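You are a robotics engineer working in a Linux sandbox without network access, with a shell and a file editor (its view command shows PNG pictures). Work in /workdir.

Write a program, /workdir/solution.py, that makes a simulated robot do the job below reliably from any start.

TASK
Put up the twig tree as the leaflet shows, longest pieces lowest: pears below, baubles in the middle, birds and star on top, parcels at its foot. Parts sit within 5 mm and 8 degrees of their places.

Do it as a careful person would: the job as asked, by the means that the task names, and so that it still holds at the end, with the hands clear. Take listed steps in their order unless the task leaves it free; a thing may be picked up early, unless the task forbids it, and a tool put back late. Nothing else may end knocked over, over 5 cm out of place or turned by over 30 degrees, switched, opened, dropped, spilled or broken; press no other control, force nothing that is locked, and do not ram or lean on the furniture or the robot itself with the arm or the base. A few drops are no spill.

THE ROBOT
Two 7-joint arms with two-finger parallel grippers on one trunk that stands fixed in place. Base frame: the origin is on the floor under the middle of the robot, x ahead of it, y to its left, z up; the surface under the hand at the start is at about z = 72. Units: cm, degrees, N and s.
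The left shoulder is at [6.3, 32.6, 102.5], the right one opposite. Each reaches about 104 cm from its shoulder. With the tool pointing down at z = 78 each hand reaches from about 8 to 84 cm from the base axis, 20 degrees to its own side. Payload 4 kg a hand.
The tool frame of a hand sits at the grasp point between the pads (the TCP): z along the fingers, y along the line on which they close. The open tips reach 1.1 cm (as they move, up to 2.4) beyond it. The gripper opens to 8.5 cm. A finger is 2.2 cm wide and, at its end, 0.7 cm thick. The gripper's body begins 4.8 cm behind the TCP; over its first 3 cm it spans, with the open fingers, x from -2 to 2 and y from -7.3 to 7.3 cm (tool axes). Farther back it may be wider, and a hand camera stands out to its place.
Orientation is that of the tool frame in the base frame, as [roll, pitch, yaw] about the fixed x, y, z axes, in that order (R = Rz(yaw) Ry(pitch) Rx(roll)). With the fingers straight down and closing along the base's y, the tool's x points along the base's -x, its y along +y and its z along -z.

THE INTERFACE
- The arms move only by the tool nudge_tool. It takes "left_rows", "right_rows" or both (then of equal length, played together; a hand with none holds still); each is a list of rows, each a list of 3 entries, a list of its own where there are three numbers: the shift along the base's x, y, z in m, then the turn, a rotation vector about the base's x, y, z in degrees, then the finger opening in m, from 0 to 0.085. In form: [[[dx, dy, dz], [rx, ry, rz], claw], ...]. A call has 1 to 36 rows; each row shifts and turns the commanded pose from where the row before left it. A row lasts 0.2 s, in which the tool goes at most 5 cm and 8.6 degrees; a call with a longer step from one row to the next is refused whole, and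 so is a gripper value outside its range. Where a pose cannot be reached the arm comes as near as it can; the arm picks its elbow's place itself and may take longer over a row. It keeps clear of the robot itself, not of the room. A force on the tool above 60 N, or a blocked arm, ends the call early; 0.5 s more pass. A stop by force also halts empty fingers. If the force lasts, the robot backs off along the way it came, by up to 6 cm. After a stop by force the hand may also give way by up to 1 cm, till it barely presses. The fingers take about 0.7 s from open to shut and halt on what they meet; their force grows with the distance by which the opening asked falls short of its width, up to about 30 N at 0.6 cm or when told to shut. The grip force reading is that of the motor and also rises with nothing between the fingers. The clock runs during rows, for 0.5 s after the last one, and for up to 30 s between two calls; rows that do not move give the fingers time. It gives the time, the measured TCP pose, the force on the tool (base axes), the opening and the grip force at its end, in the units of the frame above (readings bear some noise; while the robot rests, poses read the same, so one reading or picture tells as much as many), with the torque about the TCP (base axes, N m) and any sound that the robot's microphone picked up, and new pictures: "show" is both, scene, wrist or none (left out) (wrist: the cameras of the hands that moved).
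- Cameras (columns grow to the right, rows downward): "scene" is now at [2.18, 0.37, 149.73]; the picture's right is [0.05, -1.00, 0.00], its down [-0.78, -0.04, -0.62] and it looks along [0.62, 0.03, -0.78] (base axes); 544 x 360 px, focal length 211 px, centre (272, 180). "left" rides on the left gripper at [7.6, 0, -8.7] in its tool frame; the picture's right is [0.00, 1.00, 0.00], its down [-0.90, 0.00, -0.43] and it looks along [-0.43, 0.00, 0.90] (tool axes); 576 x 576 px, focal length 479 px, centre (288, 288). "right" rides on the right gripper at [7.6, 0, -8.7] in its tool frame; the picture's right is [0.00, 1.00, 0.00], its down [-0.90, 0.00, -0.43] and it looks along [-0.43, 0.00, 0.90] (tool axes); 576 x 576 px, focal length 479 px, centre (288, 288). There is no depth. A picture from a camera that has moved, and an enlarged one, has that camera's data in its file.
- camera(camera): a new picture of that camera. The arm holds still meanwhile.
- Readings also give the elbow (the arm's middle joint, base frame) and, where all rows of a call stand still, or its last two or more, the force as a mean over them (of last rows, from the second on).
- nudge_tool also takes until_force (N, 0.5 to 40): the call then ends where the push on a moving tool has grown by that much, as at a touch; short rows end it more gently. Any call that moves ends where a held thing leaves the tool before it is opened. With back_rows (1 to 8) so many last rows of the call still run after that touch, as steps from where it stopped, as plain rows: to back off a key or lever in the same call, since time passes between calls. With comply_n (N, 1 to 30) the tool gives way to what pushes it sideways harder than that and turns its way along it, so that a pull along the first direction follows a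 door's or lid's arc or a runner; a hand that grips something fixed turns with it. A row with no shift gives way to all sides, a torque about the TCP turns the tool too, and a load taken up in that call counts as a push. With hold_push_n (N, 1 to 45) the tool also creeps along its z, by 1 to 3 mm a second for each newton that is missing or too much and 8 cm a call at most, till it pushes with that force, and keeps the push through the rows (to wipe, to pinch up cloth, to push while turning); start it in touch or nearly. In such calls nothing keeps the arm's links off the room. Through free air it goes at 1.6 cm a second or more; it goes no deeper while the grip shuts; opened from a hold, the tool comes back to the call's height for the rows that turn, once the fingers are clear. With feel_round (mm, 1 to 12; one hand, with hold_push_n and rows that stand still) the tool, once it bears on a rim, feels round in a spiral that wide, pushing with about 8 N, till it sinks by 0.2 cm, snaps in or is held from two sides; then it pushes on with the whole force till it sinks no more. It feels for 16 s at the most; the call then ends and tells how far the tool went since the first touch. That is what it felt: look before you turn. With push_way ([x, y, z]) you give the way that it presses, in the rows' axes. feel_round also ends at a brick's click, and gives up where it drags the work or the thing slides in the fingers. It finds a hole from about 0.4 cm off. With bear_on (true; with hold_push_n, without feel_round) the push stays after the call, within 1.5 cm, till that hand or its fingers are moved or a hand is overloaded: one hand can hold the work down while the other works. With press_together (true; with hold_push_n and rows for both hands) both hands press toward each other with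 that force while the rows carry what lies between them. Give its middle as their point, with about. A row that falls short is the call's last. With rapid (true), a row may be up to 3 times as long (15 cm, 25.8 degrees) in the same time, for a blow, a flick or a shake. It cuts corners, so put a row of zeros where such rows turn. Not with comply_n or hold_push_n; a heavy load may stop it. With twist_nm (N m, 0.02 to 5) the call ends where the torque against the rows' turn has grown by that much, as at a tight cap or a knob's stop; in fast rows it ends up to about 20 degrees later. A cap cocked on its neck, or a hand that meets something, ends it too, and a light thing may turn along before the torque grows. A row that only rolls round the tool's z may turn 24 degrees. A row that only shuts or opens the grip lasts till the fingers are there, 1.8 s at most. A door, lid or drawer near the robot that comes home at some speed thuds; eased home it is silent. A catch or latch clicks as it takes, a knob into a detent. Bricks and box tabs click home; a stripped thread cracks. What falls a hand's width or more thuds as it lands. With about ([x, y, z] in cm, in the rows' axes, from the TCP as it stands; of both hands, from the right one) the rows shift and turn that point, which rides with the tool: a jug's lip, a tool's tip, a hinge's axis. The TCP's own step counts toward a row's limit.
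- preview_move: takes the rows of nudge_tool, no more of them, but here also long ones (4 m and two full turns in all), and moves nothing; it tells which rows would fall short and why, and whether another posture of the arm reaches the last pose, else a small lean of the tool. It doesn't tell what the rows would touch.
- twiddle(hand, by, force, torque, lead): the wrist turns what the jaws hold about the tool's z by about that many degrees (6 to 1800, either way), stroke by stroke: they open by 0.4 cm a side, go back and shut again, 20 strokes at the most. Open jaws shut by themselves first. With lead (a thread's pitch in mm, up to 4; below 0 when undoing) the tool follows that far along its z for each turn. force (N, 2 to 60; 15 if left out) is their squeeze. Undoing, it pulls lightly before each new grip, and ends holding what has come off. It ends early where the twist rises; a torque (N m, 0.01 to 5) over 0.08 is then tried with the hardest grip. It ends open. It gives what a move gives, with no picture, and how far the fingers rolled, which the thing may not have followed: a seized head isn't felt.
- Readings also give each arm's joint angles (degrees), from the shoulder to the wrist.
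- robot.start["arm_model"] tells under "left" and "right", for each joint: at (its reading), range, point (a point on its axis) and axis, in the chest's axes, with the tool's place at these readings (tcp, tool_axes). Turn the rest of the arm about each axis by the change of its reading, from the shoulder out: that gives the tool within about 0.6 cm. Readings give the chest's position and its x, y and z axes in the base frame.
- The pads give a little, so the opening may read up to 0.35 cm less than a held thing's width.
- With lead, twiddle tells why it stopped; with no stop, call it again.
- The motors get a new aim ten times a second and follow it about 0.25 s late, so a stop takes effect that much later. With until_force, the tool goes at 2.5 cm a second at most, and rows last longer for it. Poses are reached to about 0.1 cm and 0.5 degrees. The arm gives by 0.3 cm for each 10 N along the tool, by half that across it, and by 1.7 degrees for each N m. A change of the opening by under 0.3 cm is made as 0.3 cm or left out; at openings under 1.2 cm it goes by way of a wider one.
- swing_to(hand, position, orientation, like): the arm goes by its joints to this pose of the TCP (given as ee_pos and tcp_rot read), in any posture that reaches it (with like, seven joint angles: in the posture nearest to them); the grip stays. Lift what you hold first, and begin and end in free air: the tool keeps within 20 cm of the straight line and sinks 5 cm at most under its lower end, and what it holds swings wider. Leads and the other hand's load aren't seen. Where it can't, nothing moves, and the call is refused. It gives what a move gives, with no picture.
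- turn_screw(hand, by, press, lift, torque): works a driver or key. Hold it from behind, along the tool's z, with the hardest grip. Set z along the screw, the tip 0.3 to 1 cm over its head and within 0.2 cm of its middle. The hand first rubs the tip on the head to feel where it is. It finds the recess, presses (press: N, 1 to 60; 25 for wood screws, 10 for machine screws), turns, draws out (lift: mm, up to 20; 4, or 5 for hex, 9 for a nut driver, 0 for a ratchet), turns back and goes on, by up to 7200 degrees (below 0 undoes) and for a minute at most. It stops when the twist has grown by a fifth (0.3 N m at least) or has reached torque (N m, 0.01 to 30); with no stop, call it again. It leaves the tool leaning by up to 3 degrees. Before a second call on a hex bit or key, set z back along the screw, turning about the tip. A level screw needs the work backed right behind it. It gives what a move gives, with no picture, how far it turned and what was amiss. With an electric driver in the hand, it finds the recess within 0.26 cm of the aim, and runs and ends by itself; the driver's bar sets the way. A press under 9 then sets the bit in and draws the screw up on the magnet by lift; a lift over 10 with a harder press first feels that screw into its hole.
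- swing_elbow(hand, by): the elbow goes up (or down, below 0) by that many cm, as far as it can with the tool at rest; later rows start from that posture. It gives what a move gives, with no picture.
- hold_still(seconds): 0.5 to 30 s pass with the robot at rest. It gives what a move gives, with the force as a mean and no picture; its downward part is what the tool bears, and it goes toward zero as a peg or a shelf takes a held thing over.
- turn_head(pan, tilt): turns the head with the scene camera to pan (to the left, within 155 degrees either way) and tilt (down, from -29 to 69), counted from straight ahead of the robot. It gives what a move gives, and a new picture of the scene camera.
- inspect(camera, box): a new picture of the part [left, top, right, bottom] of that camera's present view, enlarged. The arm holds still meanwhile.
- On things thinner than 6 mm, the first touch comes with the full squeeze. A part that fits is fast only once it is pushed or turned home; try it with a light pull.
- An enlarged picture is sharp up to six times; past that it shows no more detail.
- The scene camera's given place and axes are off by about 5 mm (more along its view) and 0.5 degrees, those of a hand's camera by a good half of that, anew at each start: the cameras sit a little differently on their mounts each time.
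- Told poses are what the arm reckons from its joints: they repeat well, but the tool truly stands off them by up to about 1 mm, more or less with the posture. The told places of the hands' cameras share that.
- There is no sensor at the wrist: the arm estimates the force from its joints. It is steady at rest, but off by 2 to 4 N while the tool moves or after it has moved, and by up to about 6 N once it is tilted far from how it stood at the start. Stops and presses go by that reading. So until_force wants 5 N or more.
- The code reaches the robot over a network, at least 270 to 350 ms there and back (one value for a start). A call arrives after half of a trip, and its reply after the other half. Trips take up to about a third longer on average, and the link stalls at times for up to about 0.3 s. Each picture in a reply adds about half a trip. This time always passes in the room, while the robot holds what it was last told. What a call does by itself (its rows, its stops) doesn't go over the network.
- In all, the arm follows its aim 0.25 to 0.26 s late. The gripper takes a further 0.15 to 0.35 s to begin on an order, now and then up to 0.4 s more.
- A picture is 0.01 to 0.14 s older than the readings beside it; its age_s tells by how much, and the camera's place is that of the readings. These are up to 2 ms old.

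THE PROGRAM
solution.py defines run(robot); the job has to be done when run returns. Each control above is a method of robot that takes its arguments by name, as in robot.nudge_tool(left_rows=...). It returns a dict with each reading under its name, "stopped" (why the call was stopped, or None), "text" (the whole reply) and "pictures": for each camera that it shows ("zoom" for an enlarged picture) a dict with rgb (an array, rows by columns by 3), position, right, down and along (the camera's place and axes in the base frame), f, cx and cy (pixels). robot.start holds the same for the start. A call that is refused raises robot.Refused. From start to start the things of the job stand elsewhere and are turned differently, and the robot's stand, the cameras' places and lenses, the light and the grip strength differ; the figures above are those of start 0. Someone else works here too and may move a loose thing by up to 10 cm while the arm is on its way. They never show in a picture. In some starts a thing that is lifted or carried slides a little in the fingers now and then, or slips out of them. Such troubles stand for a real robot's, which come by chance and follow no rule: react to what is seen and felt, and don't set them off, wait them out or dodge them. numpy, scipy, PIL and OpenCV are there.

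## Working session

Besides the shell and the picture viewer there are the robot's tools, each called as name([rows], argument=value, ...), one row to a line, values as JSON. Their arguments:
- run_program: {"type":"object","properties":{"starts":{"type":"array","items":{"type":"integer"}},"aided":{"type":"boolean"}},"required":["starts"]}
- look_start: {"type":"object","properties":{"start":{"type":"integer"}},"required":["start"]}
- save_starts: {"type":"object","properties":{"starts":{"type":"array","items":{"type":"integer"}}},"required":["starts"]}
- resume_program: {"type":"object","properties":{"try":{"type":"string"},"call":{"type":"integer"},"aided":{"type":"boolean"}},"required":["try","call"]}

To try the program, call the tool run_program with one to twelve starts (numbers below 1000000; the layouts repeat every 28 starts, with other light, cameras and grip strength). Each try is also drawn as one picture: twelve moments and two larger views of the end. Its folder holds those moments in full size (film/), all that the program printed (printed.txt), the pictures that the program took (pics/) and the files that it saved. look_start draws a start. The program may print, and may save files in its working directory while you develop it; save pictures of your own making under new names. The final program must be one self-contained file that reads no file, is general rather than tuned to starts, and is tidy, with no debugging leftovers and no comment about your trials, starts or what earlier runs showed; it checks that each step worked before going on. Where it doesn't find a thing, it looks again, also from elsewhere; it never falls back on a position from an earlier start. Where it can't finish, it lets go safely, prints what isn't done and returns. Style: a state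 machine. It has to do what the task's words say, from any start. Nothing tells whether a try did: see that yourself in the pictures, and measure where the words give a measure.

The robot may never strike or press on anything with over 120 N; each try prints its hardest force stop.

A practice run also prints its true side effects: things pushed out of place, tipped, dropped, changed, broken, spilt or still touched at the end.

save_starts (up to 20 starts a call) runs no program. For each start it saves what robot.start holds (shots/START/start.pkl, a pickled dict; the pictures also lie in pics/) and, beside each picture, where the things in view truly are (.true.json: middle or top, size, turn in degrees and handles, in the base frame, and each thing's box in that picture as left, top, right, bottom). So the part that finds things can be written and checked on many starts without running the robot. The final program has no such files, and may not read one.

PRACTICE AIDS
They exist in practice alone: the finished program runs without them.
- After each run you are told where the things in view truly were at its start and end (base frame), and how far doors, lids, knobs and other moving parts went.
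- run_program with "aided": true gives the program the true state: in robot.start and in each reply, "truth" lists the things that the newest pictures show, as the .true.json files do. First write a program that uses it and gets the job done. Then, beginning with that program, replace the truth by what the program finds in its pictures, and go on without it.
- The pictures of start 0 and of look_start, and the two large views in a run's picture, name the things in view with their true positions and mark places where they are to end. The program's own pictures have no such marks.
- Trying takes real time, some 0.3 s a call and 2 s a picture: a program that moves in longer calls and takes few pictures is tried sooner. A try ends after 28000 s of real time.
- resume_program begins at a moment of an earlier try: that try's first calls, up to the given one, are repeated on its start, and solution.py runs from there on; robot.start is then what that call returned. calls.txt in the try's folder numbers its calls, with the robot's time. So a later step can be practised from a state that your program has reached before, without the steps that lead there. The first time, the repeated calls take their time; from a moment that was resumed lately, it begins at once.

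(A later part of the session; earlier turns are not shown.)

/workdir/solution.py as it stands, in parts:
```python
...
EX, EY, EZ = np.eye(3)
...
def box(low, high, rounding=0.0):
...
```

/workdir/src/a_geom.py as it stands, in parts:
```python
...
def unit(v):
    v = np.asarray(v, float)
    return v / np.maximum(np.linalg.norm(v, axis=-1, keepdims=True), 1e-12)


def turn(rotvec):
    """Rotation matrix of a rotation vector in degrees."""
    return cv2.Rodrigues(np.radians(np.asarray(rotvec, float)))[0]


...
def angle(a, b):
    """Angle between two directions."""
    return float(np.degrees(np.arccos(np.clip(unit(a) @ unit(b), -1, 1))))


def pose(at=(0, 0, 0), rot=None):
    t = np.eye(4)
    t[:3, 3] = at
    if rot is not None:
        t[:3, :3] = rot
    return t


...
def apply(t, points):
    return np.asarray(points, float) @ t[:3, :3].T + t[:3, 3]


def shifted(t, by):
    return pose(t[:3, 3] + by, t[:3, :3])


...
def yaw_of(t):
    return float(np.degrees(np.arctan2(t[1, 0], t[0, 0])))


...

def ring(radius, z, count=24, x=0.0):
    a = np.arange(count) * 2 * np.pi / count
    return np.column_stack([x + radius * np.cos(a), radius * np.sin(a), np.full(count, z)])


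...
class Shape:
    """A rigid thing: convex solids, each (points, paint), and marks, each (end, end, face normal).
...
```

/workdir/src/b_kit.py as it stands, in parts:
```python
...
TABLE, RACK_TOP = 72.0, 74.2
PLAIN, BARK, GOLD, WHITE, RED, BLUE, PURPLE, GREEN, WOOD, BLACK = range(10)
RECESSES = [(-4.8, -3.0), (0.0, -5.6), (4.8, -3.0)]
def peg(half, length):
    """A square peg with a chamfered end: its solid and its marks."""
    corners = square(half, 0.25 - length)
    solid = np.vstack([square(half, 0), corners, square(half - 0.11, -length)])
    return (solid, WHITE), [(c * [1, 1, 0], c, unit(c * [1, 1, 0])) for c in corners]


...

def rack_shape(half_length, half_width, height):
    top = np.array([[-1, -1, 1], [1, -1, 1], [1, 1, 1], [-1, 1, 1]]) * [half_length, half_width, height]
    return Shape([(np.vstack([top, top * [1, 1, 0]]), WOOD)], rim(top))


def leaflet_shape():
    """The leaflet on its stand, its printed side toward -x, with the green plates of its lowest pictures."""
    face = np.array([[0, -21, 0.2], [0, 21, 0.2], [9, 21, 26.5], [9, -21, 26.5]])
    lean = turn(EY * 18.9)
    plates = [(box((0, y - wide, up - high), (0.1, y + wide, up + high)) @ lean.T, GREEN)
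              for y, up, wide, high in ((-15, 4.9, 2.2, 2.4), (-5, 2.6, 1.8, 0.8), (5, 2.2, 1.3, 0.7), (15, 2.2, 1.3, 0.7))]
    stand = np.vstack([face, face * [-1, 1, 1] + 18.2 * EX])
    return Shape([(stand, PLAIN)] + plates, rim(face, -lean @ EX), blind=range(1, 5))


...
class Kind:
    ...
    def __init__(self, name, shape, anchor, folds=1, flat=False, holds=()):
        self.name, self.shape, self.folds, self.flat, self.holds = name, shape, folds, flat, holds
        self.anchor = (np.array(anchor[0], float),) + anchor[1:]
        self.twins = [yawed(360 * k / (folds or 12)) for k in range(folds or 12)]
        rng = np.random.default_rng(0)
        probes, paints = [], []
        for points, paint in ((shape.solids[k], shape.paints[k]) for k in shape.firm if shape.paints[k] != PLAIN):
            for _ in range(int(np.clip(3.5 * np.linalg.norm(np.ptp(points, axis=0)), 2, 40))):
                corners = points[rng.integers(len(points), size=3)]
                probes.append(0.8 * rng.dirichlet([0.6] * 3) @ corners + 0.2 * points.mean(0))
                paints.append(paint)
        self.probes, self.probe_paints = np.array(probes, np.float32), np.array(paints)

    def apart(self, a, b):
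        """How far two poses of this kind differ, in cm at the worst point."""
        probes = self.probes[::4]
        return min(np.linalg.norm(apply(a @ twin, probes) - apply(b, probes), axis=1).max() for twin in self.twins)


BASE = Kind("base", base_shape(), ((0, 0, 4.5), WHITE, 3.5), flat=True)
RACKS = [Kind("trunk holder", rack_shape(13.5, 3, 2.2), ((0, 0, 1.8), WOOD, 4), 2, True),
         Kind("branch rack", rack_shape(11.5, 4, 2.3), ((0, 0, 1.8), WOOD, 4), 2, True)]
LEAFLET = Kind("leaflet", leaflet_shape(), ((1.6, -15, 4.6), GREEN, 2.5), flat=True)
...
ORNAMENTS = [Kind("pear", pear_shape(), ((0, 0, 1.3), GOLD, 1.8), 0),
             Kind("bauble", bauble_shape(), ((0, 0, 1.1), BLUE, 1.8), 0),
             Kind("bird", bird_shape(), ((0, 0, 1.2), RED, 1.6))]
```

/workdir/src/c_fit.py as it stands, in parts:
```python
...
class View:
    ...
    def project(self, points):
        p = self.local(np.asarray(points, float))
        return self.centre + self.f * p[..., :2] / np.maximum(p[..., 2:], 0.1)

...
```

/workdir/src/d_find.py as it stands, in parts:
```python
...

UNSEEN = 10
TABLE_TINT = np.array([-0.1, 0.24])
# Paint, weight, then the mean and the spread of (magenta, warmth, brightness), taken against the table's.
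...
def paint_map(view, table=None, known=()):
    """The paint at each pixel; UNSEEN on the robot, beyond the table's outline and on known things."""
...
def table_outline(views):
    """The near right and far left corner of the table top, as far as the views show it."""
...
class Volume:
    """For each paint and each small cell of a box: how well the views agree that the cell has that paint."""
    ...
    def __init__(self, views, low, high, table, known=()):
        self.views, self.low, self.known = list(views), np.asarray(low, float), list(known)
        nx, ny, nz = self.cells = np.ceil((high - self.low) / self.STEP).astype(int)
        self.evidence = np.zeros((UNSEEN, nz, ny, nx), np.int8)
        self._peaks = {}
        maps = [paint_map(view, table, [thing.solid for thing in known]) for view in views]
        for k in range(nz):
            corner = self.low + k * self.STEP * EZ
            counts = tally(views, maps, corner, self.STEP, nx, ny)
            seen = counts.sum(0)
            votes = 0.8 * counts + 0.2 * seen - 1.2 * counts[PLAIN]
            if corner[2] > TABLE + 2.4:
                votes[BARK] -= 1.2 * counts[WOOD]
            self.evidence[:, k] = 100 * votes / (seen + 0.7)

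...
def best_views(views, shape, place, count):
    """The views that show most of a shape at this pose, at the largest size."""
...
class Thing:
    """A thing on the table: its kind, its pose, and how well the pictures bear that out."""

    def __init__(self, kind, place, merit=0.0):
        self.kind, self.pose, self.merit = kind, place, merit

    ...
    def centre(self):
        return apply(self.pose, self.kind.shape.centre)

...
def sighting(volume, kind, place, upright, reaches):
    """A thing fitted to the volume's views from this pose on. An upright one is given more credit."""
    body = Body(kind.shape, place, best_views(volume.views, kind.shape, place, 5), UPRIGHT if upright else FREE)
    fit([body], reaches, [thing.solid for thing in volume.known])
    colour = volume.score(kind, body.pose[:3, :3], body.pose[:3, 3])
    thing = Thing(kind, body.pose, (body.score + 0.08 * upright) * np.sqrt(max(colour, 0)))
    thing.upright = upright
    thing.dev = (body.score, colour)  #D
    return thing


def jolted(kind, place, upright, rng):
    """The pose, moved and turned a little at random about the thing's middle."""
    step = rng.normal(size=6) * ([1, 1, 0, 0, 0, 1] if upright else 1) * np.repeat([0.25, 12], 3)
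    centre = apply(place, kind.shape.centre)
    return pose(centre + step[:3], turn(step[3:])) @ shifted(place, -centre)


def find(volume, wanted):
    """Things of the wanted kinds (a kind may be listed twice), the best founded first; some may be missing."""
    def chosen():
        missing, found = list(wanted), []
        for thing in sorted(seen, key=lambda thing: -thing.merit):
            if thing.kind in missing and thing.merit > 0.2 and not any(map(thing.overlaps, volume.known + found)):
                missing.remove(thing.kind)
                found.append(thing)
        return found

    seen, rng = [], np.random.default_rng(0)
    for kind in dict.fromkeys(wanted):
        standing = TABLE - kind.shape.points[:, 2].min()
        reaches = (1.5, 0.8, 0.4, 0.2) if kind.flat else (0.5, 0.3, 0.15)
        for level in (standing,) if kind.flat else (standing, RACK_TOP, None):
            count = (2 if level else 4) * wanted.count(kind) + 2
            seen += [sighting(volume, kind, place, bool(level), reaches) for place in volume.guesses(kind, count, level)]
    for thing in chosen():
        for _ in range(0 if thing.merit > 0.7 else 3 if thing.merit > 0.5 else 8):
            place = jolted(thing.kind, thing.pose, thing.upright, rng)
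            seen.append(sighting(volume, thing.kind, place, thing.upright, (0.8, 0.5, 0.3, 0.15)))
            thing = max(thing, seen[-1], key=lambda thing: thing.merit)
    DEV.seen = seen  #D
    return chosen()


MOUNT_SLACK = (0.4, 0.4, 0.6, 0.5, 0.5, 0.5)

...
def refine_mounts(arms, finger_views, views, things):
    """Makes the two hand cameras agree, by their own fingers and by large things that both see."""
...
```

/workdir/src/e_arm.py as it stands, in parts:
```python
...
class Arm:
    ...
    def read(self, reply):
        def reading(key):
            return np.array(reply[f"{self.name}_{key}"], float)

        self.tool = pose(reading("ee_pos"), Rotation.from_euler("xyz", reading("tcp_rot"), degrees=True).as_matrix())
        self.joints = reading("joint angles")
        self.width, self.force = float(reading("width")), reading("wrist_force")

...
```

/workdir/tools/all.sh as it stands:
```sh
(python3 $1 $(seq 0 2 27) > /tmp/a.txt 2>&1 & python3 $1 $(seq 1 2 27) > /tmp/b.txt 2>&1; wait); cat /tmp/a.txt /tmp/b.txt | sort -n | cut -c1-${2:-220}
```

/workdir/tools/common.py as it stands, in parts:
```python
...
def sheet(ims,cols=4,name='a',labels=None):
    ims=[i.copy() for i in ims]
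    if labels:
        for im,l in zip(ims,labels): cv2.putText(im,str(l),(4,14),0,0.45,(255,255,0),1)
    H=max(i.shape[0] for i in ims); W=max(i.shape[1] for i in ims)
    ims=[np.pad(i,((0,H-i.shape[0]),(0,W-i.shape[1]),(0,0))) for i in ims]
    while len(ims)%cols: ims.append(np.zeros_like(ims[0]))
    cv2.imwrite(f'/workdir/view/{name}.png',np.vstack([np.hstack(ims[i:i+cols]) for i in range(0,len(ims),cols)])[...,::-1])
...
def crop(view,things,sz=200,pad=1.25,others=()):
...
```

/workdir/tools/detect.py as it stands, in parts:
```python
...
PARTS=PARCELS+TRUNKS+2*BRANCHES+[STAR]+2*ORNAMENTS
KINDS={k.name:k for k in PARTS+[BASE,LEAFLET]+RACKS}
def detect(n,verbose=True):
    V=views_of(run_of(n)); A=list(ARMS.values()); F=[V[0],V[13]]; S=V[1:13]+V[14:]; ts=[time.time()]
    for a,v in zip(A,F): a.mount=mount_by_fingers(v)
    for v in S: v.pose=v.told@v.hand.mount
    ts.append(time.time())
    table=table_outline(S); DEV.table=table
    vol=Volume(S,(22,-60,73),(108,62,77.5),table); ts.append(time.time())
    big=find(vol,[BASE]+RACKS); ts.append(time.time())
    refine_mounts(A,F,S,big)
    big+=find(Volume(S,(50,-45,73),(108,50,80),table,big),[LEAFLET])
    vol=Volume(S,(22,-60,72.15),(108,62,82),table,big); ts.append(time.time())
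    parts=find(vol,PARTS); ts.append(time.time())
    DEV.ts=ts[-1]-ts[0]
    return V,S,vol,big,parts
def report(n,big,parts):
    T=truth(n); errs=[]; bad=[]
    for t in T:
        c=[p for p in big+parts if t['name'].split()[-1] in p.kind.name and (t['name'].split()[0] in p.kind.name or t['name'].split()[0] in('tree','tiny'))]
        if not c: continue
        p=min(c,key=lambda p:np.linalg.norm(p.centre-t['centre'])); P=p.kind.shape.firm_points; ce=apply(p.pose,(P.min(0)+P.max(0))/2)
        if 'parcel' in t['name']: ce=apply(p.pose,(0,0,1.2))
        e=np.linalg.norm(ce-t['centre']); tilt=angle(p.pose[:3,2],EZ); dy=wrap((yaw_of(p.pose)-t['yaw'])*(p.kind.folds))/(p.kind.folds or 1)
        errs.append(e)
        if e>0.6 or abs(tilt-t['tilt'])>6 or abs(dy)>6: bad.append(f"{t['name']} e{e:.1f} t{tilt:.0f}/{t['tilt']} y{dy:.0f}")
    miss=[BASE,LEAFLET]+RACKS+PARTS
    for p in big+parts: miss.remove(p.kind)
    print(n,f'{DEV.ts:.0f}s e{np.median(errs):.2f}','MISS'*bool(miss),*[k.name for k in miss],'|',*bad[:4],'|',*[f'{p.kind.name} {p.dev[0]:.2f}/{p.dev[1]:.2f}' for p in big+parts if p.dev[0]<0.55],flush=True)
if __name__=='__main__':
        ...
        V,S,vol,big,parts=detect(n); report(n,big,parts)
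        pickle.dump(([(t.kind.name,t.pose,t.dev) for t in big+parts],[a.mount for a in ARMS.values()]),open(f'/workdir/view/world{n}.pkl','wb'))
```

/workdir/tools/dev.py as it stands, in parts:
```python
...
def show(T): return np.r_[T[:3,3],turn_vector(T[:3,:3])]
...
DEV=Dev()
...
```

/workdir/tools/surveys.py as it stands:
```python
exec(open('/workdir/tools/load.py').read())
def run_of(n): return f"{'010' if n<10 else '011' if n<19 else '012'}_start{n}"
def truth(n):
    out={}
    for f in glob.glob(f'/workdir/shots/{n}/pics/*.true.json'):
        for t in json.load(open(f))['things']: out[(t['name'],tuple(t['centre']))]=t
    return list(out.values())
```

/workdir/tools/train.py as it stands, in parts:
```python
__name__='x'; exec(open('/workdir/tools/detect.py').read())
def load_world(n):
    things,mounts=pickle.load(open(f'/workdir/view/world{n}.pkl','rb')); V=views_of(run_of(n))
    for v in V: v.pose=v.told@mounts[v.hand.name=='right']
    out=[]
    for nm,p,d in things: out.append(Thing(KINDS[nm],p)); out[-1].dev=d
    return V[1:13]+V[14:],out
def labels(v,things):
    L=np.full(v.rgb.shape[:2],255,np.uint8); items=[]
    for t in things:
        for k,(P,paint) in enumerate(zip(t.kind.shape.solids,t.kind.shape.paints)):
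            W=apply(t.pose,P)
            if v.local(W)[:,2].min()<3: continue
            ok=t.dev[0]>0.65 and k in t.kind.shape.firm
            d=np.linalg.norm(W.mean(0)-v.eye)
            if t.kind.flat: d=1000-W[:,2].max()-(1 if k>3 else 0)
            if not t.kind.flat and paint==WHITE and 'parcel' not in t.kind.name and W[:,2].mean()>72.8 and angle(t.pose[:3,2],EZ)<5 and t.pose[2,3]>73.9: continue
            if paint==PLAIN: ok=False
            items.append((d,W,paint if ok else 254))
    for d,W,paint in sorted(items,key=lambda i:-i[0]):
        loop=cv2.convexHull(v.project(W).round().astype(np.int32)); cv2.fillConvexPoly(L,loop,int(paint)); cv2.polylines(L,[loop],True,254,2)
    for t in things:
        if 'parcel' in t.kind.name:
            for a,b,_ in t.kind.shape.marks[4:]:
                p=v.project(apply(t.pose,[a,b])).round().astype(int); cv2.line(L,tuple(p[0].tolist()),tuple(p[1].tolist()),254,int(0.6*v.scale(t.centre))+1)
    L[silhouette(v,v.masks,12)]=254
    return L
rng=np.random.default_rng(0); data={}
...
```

View /workdir/view/a.png

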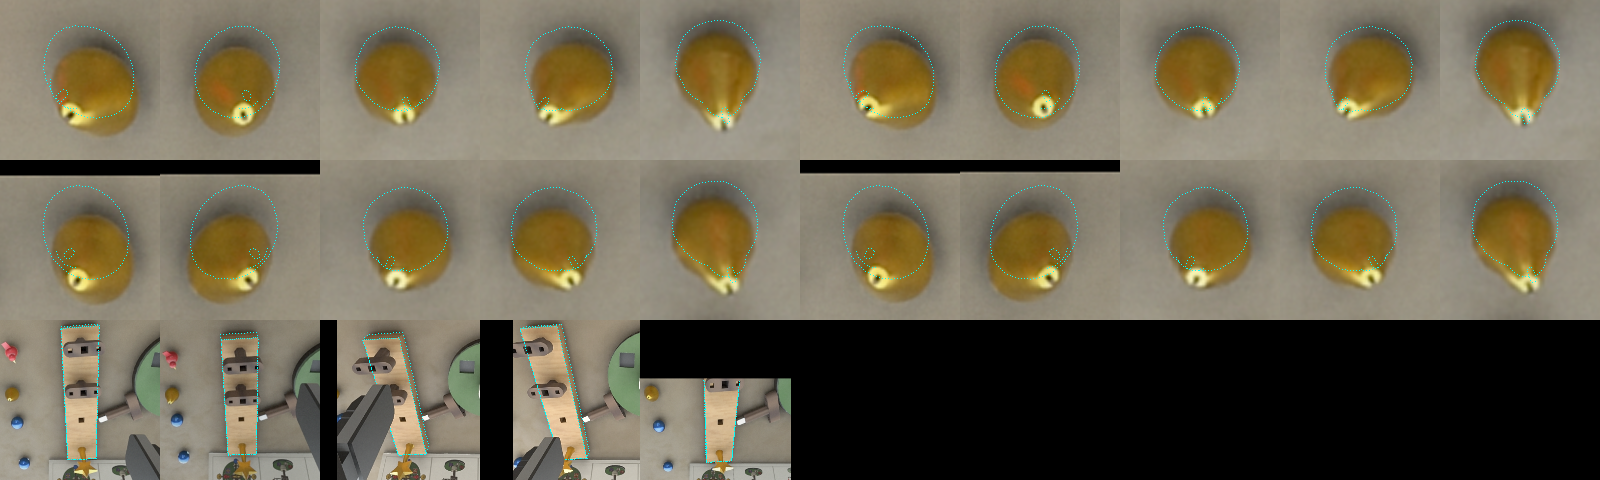

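```bash
cd /workdir && python3 - <<'E'
s=open('src/b_kit.py').read()
a=s.index("        rng = np.random.default_rng(0)\n        probes"); b=s.index("    def apart")
s=s[:a]+'''        probes, paints = [], []
        for points, paint in ((shape.solids[k], shape.paints[k]) for k in shape.firm if shape.paints[k] != PLAIN):
            skin = Shape([(points, paint)]).skin(0.4)
            spread = farthest(skin, int(np.clip(4 * np.linalg.norm(np.ptp(points, axis=0)), 2, 40)))
            probes += list(spread + 0.2 * unit((points.mean(0) - spread) / np.ptp(points, axis=0) ** 2))
            paints += [paint] * len(spread)
        self.probes, self.probe_paints = np.array(probes, np.float32), np.array(paints)

'''+s[b:]
open('src/b_kit.py','w').write(s)
s=open('src/a_geom.py').read()
s=s.replace('''def ring(''','''def farthest(points, count):
    """So many of the points, spread as widely as can be."""
    spans, chosen = np.full(len(points), np.inf), [0]
    while len(chosen) < min(count, len(points)):
        spans = np.minimum(spans, np.linalg.norm(points - points[chosen[-1]], axis=1))
        chosen.append(spans.argmax())
    return points[chosen]


def ring(''',1); open('src/a_geom.py','w').write(s)
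s=open('src/d_find.py').read()
s=s.replace("else (0.5, 0.3, 0.15)\n","else (0.8, 0.5, 0.3, 0.15)\n").replace("(seen + 0.7)","(seen + 0.3)")
open('src/d_find.py','w').write(s)
E
time python3 -c "exec(open('/workdir/tools/common.py').read())"; bash tools/all.sh tools/detect.py
```

```text
0 16s e0.13  | |
1 18s e0.16  | |
2 17s e0.16  | |
3 17s e0.10  | |
4 17s e0.07  | |
5 16s e0.15  | tree bauble e0.3 t92/0 y0 |
6 19s e0.08  | |
7 19s e0.10  | |
8 16s e0.17  | |
9 16s e0.16  | medium branch e0.1 t0/23 y2 | medium branch 0.45/0.61
10 19s e0.19  | |
11 15s e0.08  | |
12 15s e0.17 MISS medium branch | medium branch e44.5 t91/42 y-110 |
13 16s e0.13  | | short branch 0.51/0.72
14 15s e0.06  | |
15 15s e0.12  | |
16 18s e0.22  | tree bauble e0.3 t41/0 y0 |
17 15s e0.12  | |
18 15s e0.10  | |
19 16s e0.14 MISS short branch | |
20 15s e0.08  | |
21 15s e0.13  | |
22 16s e0.11  | medium branch e0.2 t1/7 y4 |
23 15s e0.18 MISS long branch | long branch e41.1 t26/26 y-80 |
24 15s e0.12 MISS leaflet long branch | long branch e35.9 t27/26 y178 |
25 14s e0.12  | |
26 15s e0.15  | |
27 13s e0.14  | |
real	0m0.903s
user	0m0.835s
sys	0m0.068s
```

```bash
cd /workdir && cat > /tmp/t.py <<'E'
__name__='x'; exec(open('/workdir/tools/detect.py').read()); src=open('/workdir/tools/train.py').read(); exec(src[src.index('def load_world'):src.index('def labels')])
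COL=np.array([(128,128,128),(120,60,20),(255,200,0),(255,255,255),(255,0,0),(0,0,255),(160,0,255),(0,160,0),(255,170,130),(0,0,0),(0,255,255)],np.uint8)
ims=[]
for n in (12,23,24,9):
    S,things=load_world(n); table=table_outline(S); big=[t for t in things if t.kind.flat]
    for t in truth(n):
        if 'branch' in t['name'] and (all(np.linalg.norm(x.centre-t['centre'])>1.5 for x in things) or (n==9 and t['tilt']==23)):
            print(n,t['name'],t['centre'],table.ravel()); c=np.array(t['centre'])
            for v in (best_views(S,BRANCHES[1].shape,pose(c-BRANCHES[1].shape.centre),5)*3)[:4]:
                p=v.project(c); M=np.array([[1.2,0,110-1.2*p[0]],[0,1.2,110-1.2*p[1]]])
                ims+=[cv2.warpAffine(x,M,(220,220)) for x in (v.rgb,COL[paint_map(v,table,[t.solid for t in big])])]
S,things=load_world(19); print([(t.kind.name,t.centre.round().tolist()) for t in things if 'branch' in t.kind.name])
ims+=[cv2.resize(v.rgb,(220,220),interpolation=cv2.INTER_AREA) for v in S[1:3]+S[3:5]+S[7:11]]
sheet(ims,8)
E
python3 /tmp/t.py
```

```text
12 medium branch [74.1, 28.6, 72.9] [ 25.  -54.5 100.   66.5]
23 long branch [44.7, 29.9, 73.1] [ 25.  -59.5 100.   67.5]
24 long branch [33.5, 11.8, 73.1] [ 25.  -59.5 100.   67. ]
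9 medium branch [68.2, 26.4, 75.0] [ 25.  -59.5 100.   67. ]
[('branch rack', [67.0, 24.0, 73.0]), ('long branch', [67.0, 18.0, 76.0]), ('long branch', [72.0, 37.0, 73.0]), ('medium branch', [77.0, 29.0, 73.0]), ('medium branch', [55.0, 10.0, 73.0]), ('short branch', [46.0, 21.0, 73.0])]
```

View /workdir/view/a.png

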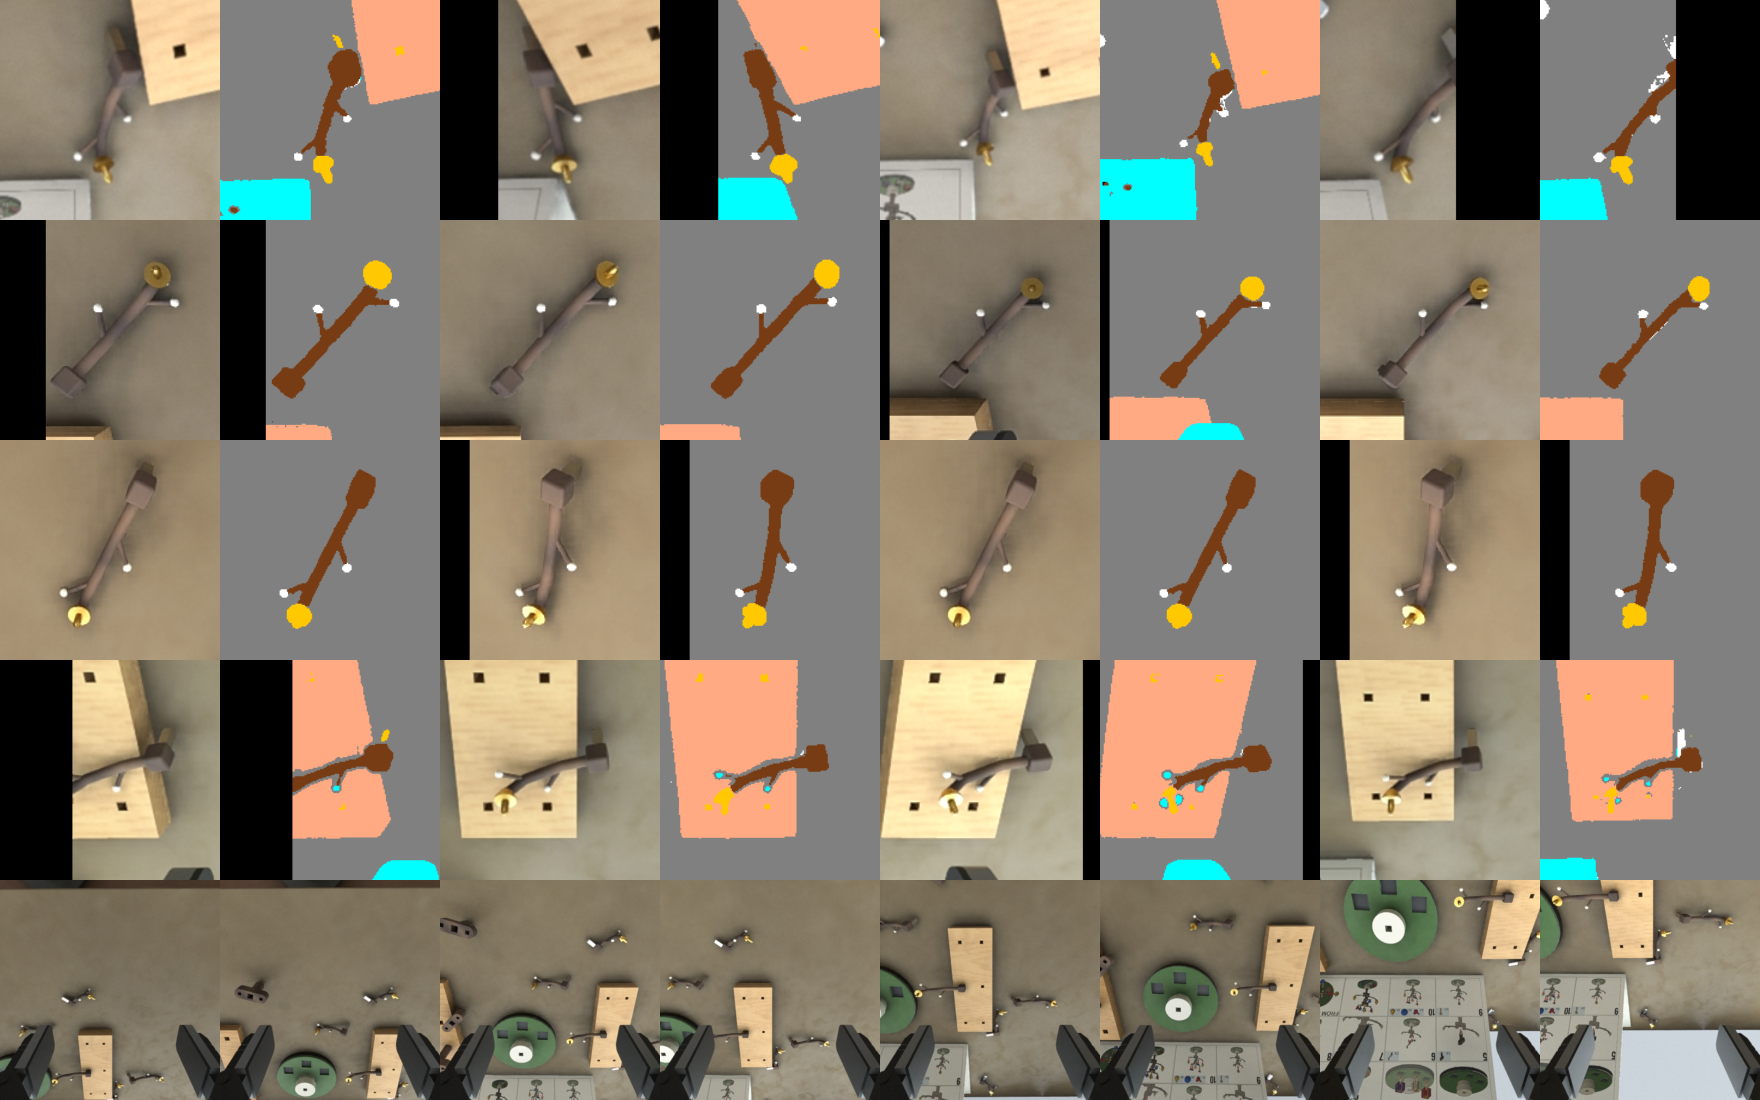

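```bash
cd /workdir && python3 - <<'E'
s=open('src/b_kit.py').read()
s=s.replace("PLAIN, BARK, GOLD, WHITE, RED, BLUE, PURPLE, GREEN, WOOD, BLACK = range(10)","PLAIN, BARK, GOLD, WHITE, RED, BLUE, PURPLE, GREEN, WOOD, BLACK, STEEL, UNSEEN = range(12)")
s=s.replace("return (solid, WHITE), [(c","return (solid, STEEL), [(c")
open('src/b_kit.py','w').write(s)
s=open('src/d_find.py').read()
s=s.replace("UNSEEN = 10\n","")
s=s.replace("            if corner[2] > TABLE + 2.4:\n","            votes[STEEL] = 0.7 * counts[WHITE] + 0.3 * seen\n            if corner[2] > TABLE + 2.4:\n")
s=s.replace('''        for _ in range(0 if thing.merit > 0.7 else 3 if thing.merit > 0.5 else 8):
            place = jolted(thing.kind, thing.pose, thing.upright, rng)
            seen.append(sighting(volume, thing.kind, place, thing.upright, (0.8, 0.5, 0.3, 0.15)))
''','''        for k in range(0 if thing.merit > 0.7 else 3 if thing.merit > 0.55 else 12):
            upright = thing.upright and (thing.kind.flat or k % 3 == 0)
            place = jolted(thing.kind, thing.pose, upright, rng)
            seen.append(sighting(volume, thing.kind, place, upright, (0.8, 0.5, 0.3, 0.15)))
''')
s=s.replace('''MOUNT_SLACK =''','''def search(views, low, high, table, wanted, known):
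    """Finds the wanted things in a box. What is found for sure is masked, and the rest is looked for again."""
    found, missing = [], list(wanted)
    while missing:
        more = find(Volume(views, low, high, table, known + found), missing)
        sure = [thing for thing in more if thing.merit > SURE]
        if not sure:
            return found + more
        found += sure
        for thing in sure:
            missing.remove(thing.kind)
    return found


MOUNT_SLACK =''').replace("TABLE_TINT = ","SURE = 0.42\nTABLE_TINT = ",1)
open('src/d_find.py','w').write(s)
s=open('tools/detect.py').read()
a=s.index("    vol=Volume(S,(22,-60,73)"); b=s.index("    DEV.ts")
s=s[:a]+'''    lo,hi=table; vol=None
    big=search(S,(*lo,73),(*hi,77.5),table,[BASE]+RACKS,[])
    refine_mounts(A,F,S,big)
    big+=find(Volume(S,(*lo,73),(*hi,80),table,big),[LEAFLET])
    parts=search(S,(*lo,72.15),(*hi,82),table,PARTS,big); ts.append(time.time())
'''+s[b:]
s=s.replace("if p.dev[0]<0.55]","if p.merit<0.48 and p.kind is not LEAFLET or p.merit<0.3]")
open('tools/detect.py','w').write(s)
E
bash tools/all.sh tools/detect.py
```

```text
0 14s e0.15  | |
1 16s e0.16  | |
2 16s e0.12  | |
3 15s e0.10  | |
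4 16s e0.07  | | short branch 0.64/0.50
5 15s e0.15  | |
6 16s e0.08  | |
7 16s e0.10  | |
8 14s e0.17  | |
9 14s e0.16  | |
10 18s e0.19  | |
11 14s e0.08  | |
12 15s e0.14  | |
13 15s e0.13  | |
14 15s e0.06  | |
15 18s e0.11  | |
16 18s e0.24  | tree bauble e0.4 t53/0 y0 tree bauble e0.4 t47/0 y0 |
17 17s e0.12  | long branch e0.6 t152/26 y-9 | long branch 0.33/0.57
18 16s e0.10  | |
19 17s e0.14  | | short branch 0.60/0.58
20 15s e0.08  | |
21 15s e0.14  | |
22 15s e0.11  | |
23 17s e0.18  | |
24 14s e0.12 MISS leaflet | |
25 15s e0.12  | |
26 15s e0.15  | |
27 15s e0.13  | |
```

```bash
cd /workdir && python3 - <<'E'
s=open('src/b_kit.py').read()
s=s.replace("((-15, 4.9, 2.2, 2.4), (-5, 2.6, 1.8, 0.8), (5, 2.2, 1.3, 0.7), (15, 2.2, 1.3, 0.7))","((-15, 4.9, 1.9, 2.0), (-5, 2.4, 1.6, 0.5), (5, 2.0, 1.1, 0.4), (15, 2.0, 1.1, 0.4))")
open('src/b_kit.py','w').write(s)
s=open('src/d_find.py').read()
a=s.index('def jolted'); b=s.index('def find(')
s=s[:a]+'''def jolted(kind, place, upright, rng):
    """The pose, moved and turned a little at random; now and then also rolled about the thing's length."""
    step = rng.normal(size=6) * ([1, 1, 0, 0, 0, 1] if upright else 1) * np.repeat([0.25, 12], 3)
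    middle = kind.probes.mean(0)
    length = np.linalg.svd(kind.probes - middle)[2][0]
    roll = rng.uniform(-180, 180) if not upright and rng.random() < 0.5 else 0
    return shifted(place @ pose(middle, turn(roll * length)) @ pose(rot=turn(step[3:])) @ pose(-middle), step[:3])


'''+s[b:]
s=s.replace("else 12):","else 18):")
open('src/d_find.py','w').write(s)
E
cat > /tmp/t.py <<'E'
__name__='x'; exec(open('/workdir/tools/detect.py').read()); src=open('/workdir/tools/train.py').read(); exec(src[src.index('def load_world'):src.index('def labels')])
S,things=load_world(16); table=table_outline(S); big=[t for t in things if t.kind.flat]
vol=Volume(S,(40,-55,72.15),(95,0,82),table,big); k=ORNAMENTS[1]; find(vol,[k,k]); print([(t.upright,np.round(t.dev,2).tolist(),t.centre.round(2).tolist()) for t in DEV.seen if t.merit>0.4])
print([(t['name'],(min(things,key=lambda p:np.linalg.norm(p.centre-t['centre'])).centre-t['centre']).round(2).tolist()) for t in truth(16) if 'branch' not in t['name']])
ims=[]
for t in [t for t in DEV.seen if t.upright][:2]+[t for t in things if t.kind is k]: ims+=[crop(v,[t.solid],160) for v in (best_views(S,*t.solid,5)*2)[:5]]
sheet(ims,10)
E
python3 /tmp/t.py; python3 tools/detect.py 17 24
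```

```text
[(True, [0.9, 0.93], [81.49, -15.11, 73.1]), (True, [0.9, 0.92], [90.46, -19.71, 73.11]), (False, [0.72, 0.88], [81.66, -15.05, 72.62]), (False, [0.94, 0.85], [81.69, -15.0, 72.75]), (False, [0.93, 0.82], [90.77, -19.65, 72.75]), (False, [0.84, 0.83], [90.76, -19.75, 72.6]), (False, [0.72, 0.83], [90.81, -19.71, 72.75]), (False, [0.88, 0.83], [81.65, -15.09, 72.87])]
[('tree base', [-0.05, 0.15, -0.22]), ('tiny parcel', [-0.12, 0.16, -0.08]), ('tiny parcel', [-0.04, 0.18, -0.09]), ('tiny parcel', [-0.08, 0.13, 0.02]), ('long trunk piece', [-0.04, 0.14, -0.24]), ('tree pear', [-0.11, 0.13, -0.08]), ('tree pear', [-0.11, 0.11, -0.11]), ('medium trunk piece', [-0.06, 0.08, -0.16]), ('tree bauble', [-0.13, 0.07, -0.36]), ('tree bauble', [0.01, 0.05, -0.37]), ('short trunk piece', [-0.09, 0.13, -0.21])]
17 20s e0.12  | |
24 15s e0.12  | | leaflet 0.53/0.23
```

View /workdir/view/a.png

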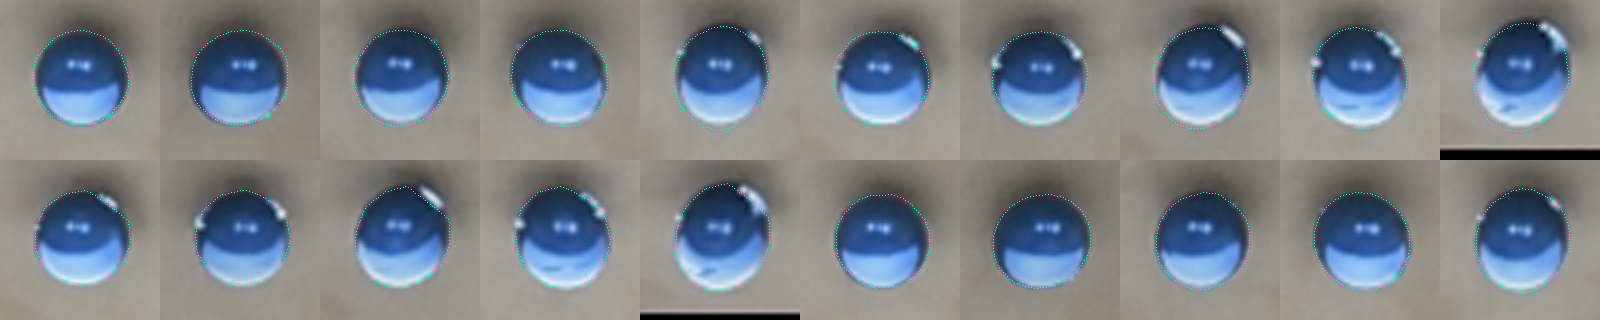

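```bash
cd /workdir && python3 - <<'E'
__name__='x'; exec(open('/workdir/tools/detect.py').read())
print([[t['foot_top_z'][0] for t in truth(n) if 'base' in t['name']][0] for n in range(28)])
for n in range(28):
    W,M=pickle.load(open(f'view/world{n}.pkl','rb')); b=[w for w in W if w[0]=='base'][0][1]; t=[t for t in truth(n) if 'base' in t['name']][0]
    print(n,(b[:3,3]-np.subtract(t['centre'],[0,0,2.6])).round(2),round(angle(b[:3,2],EZ),2),round(yaw_of(b)-t['yaw'],1),[round(w[1][2,3]-72,2) for w in W if 'rack' in w[0] or 'holder' in w[0]],end=' | ' if n%2==0 else '\n')
print(np.std([show(m) for n in range(28) for m in pickle.load(open(f'view/world{n}.pkl','rb'))[1]],0),np.mean([show(m) for n in range(28) for m in pickle.load(open(f'view/world{n}.pkl','rb'))[1]],0))
E
```

```text
[72.0, 72.0, 72.0, 72.0, 72.0, 72.0, 72.0, 72.0, 72.0, 72.0, 72.0, 72.0, 72.0, 72.0, 72.0, 72.0, 72.0, 72.0, 72.0, 72.0, 72.0, 72.0, 72.0, 72.0, 72.0, 72.0, 72.0, 72.0]
0 [ 0.06 -0.02 -0.17] 0.06 -0.5 [np.float64(-0.07), np.float64(-0.15)] | 1 [-0.02  0.09 -0.12] 0.08 -0.4 [np.float64(-0.01), np.float64(-0.06)]
2 [ 0.09 -0.02 -0.09] 0.06 -0.2 [np.float64(-0.05), np.float64(-0.09)] | 3 [ 0.02 -0.01 -0.1 ] 0.1 -0.1 [np.float64(-0.04), np.float64(-0.09)]
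4 [ 0.03 -0.04 -0.1 ] 0.16 0.2 [np.float64(0.01), np.float64(-0.06)] | 5 [ 0.1   0.16 -0.09] 0.17 -0.4 [np.float64(0.03), np.float64(-0.1)]
6 [ 0.05  0.   -0.08] 0.06 -0.5 [np.float64(0.02), np.float64(-0.06)] | 7 [0.05 0.06 0.01] 0.11 0.0 [np.float64(0.11), np.float64(0.01)]
8 [ 0.02 -0.06 -0.16] 0.07 -0.2 [np.float64(-0.05), np.float64(-0.13)] | 9 [ 0.12  0.04 -0.09] 0.09 0.5 [np.float64(-0.01), np.float64(-0.09)]
10 [ 0.16  0.05 -0.15] 0.16 0.2 [np.float64(-0.1), np.float64(-0.21)] | 11 [ 0.05  0.04 -0.08] 0.04 0.4 [np.float64(0.03), np.float64(-0.08)]
12 [ 0.11 -0.06 -0.16] 0.09 0.2 [np.float64(-0.07), np.float64(-0.14)] | 13 [ 0.05  0.12 -0.1 ] 0.12 -0.1 [np.float64(0.08), np.float64(-0.13)]
14 [ 0.05 -0.02  0.  ] 0.28 -0.1 [np.float64(0.04), np.float64(0.02)] | 15 [ 0.04  0.   -0.13] 0.05 0.3 [np.float64(-0.04), np.float64(-0.11)]
16 [-0.05  0.16 -0.22] 0.23 -0.0 [np.float64(-0.01), np.float64(-0.23)] | 17 [ 0.07  0.02 -0.13] 0.08 0.1 [np.float64(-0.04), np.float64(-0.11)]
18 [-0.04  0.04 -0.05] 0.25 0.6 [np.float64(0.05), np.float64(-0.09)] | 19 [ 0.07  0.1  -0.11] 0.15 0.4 [np.float64(-0.02), np.float64(-0.07)]
20 [-0.01 -0.   -0.08] 0.05 0.0 [np.float64(0.01), np.float64(-0.07)] | 21 [ 0.12  0.05 -0.11] 0.13 0.1 [np.float64(0.02), np.float64(-0.12)]
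22 [ 0.01  0.07 -0.1 ] 0.07 0.2 [np.float64(-0.02), np.float64(-0.1)] | 23 [ 0.07  0.1  -0.09] 0.2 0.5 [np.float64(0.04), np.float64(-0.14)]
24 [-0.09  0.04 -0.07] 0.02 -0.3 [np.float64(0.04), np.float64(-0.1)] | 25 [ 0.11 -0.03 -0.05] 0.15 0.0 [np.float64(-0.04), np.float64(0.0)]
26 [ 0.05  0.04 -0.11] 0.09 -0.3 [np.float64(-0.02), np.float64(-0.07)] | 27 [-0.07 -0.03 -0.15] 0.13 0.3 [np.float64(-0.09), np.float64(-0.1)]
[0.196 0.187 0.335 0.206 0.206 0.167] [-0.015  0.028  0.087 -0.017 -0.021 -0.021]
```

```bash
cd /workdir && python3 - <<'E'
s=open('src/b_kit.py').read(); s=s.replace("rack_shape(11.5, 4, 2.3)","rack_shape(11.5, 4, 2.2)").replace("def rack_shape(half_length, half_width, height):","def rack_shape(half_length, half_width):").replace("half_width, height]","half_width, RACK_TOP - TABLE]").replace("rack_shape(13.5, 3, 2.2)","rack_shape(13.5, 3)").replace("rack_shape(11.5, 4, 2.2)","rack_shape(11.5, 4)"); open('src/b_kit.py','w').write(s)
s=open('src/d_find.py').read()
s=s.replace("    thing = Thing(kind, body.pose, (body.score + 0.08 * upright) * np.sqrt(max(colour, 0)))\n    thing.upright = upright\n","    sunk = max(TABLE - 0.2 - apply(body.pose, kind.shape.firm_points)[:, 2].min(), 0)\n    thing = Thing(kind, body.pose, (body.score + 0.08 * upright - sunk) * np.sqrt(max(colour, 0)), upright)\n")
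s=s.replace("merit=0.0):\n        self.kind, self.pose, self.merit = kind, place, merit","merit=0.0, upright=False):\n        self.kind, self.pose, self.merit, self.upright = kind, place, merit, upright")
open('src/d_find.py','w').write(s)
s=open('tools/detect.py').read(); s=s.replace("[(t.kind.name,t.pose,t.dev) for t in big+parts],[a.mount for a in ARMS.values()])","[(t.kind.name,t.pose,t.dev,t.upright) for t in big+parts],[a.mount for a in ARMS.values()],DEV.table)"); open('tools/detect.py','w').write(s)
E
cat > tools/worlds.py <<'E'
_n=__name__; __name__='x'; exec(open('/workdir/tools/detect.py').read()); __name__=_n
def load_things(n):
    things,mounts,table=pickle.load(open(f'/workdir/view/world{n}.pkl','rb')); out=[]
    for nm,p,d,u in things: out.append(Thing(KINDS[nm],p,0.7,u)); out[-1].dev=d
    return out,table
COL=[(90,90,90),(140,80,40),(230,170,0),(255,255,255),(255,0,0),(0,0,255),(160,0,255),(0,160,0),(255,190,150),(0,0,0),(220,220,255)]
def topmap(things,table,k=2.6,label=''):
    im=np.full((int(90*k),int(115*k),3),30,np.uint8); px=lambda P:(np.column_stack([58-P[:,1],110-P[:,0]])*k).round().astype(np.int32)
    c=px(np.array(table)); cv2.rectangle(im,tuple(c[0].tolist()),tuple(c[1].tolist()),(150,150,140),-1)
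    for W,paint in sorted([(apply(t.pose,P),p) for t in things for P,p in zip(t.kind.shape.solids,t.kind.shape.paints)],key=lambda i:i[0][:,2].max()): cv2.fillConvexPoly(im,cv2.convexHull(px(W)),COL[paint])
    for x in (40,60): im[int((110-x)*k),::6]=(0,255,255)
    im[::6,int(58*k)]=(0,255,255); cv2.putText(im,str(label),(4,14),0,0.5,(255,255,0),1); return im
E
bash tools/all.sh tools/detect.py | grep -v '| |$'; python3 - <<'E'
__name__='x'; exec(open('/workdir/tools/worlds.py').read())
sheet([topmap(*load_things(n),label=n) for n in range(28)],6)
E
```

```text
4 26s e0.07  | | short branch 0.65/0.51
9 17s e0.17  | tree bauble e0.3 t108/0 y0 |
10 27s e0.18  | | medium branch 0.79/0.69
13 20s e0.13  | tree pear e0.1 t6/0 y0 |
16 21s e0.23  | | medium branch 0.70/0.74
17 19s e0.12 MISS long branch | long branch e19.4 t24/26 y-140 |
19 28s e0.14  | | short branch 0.61/0.59
```

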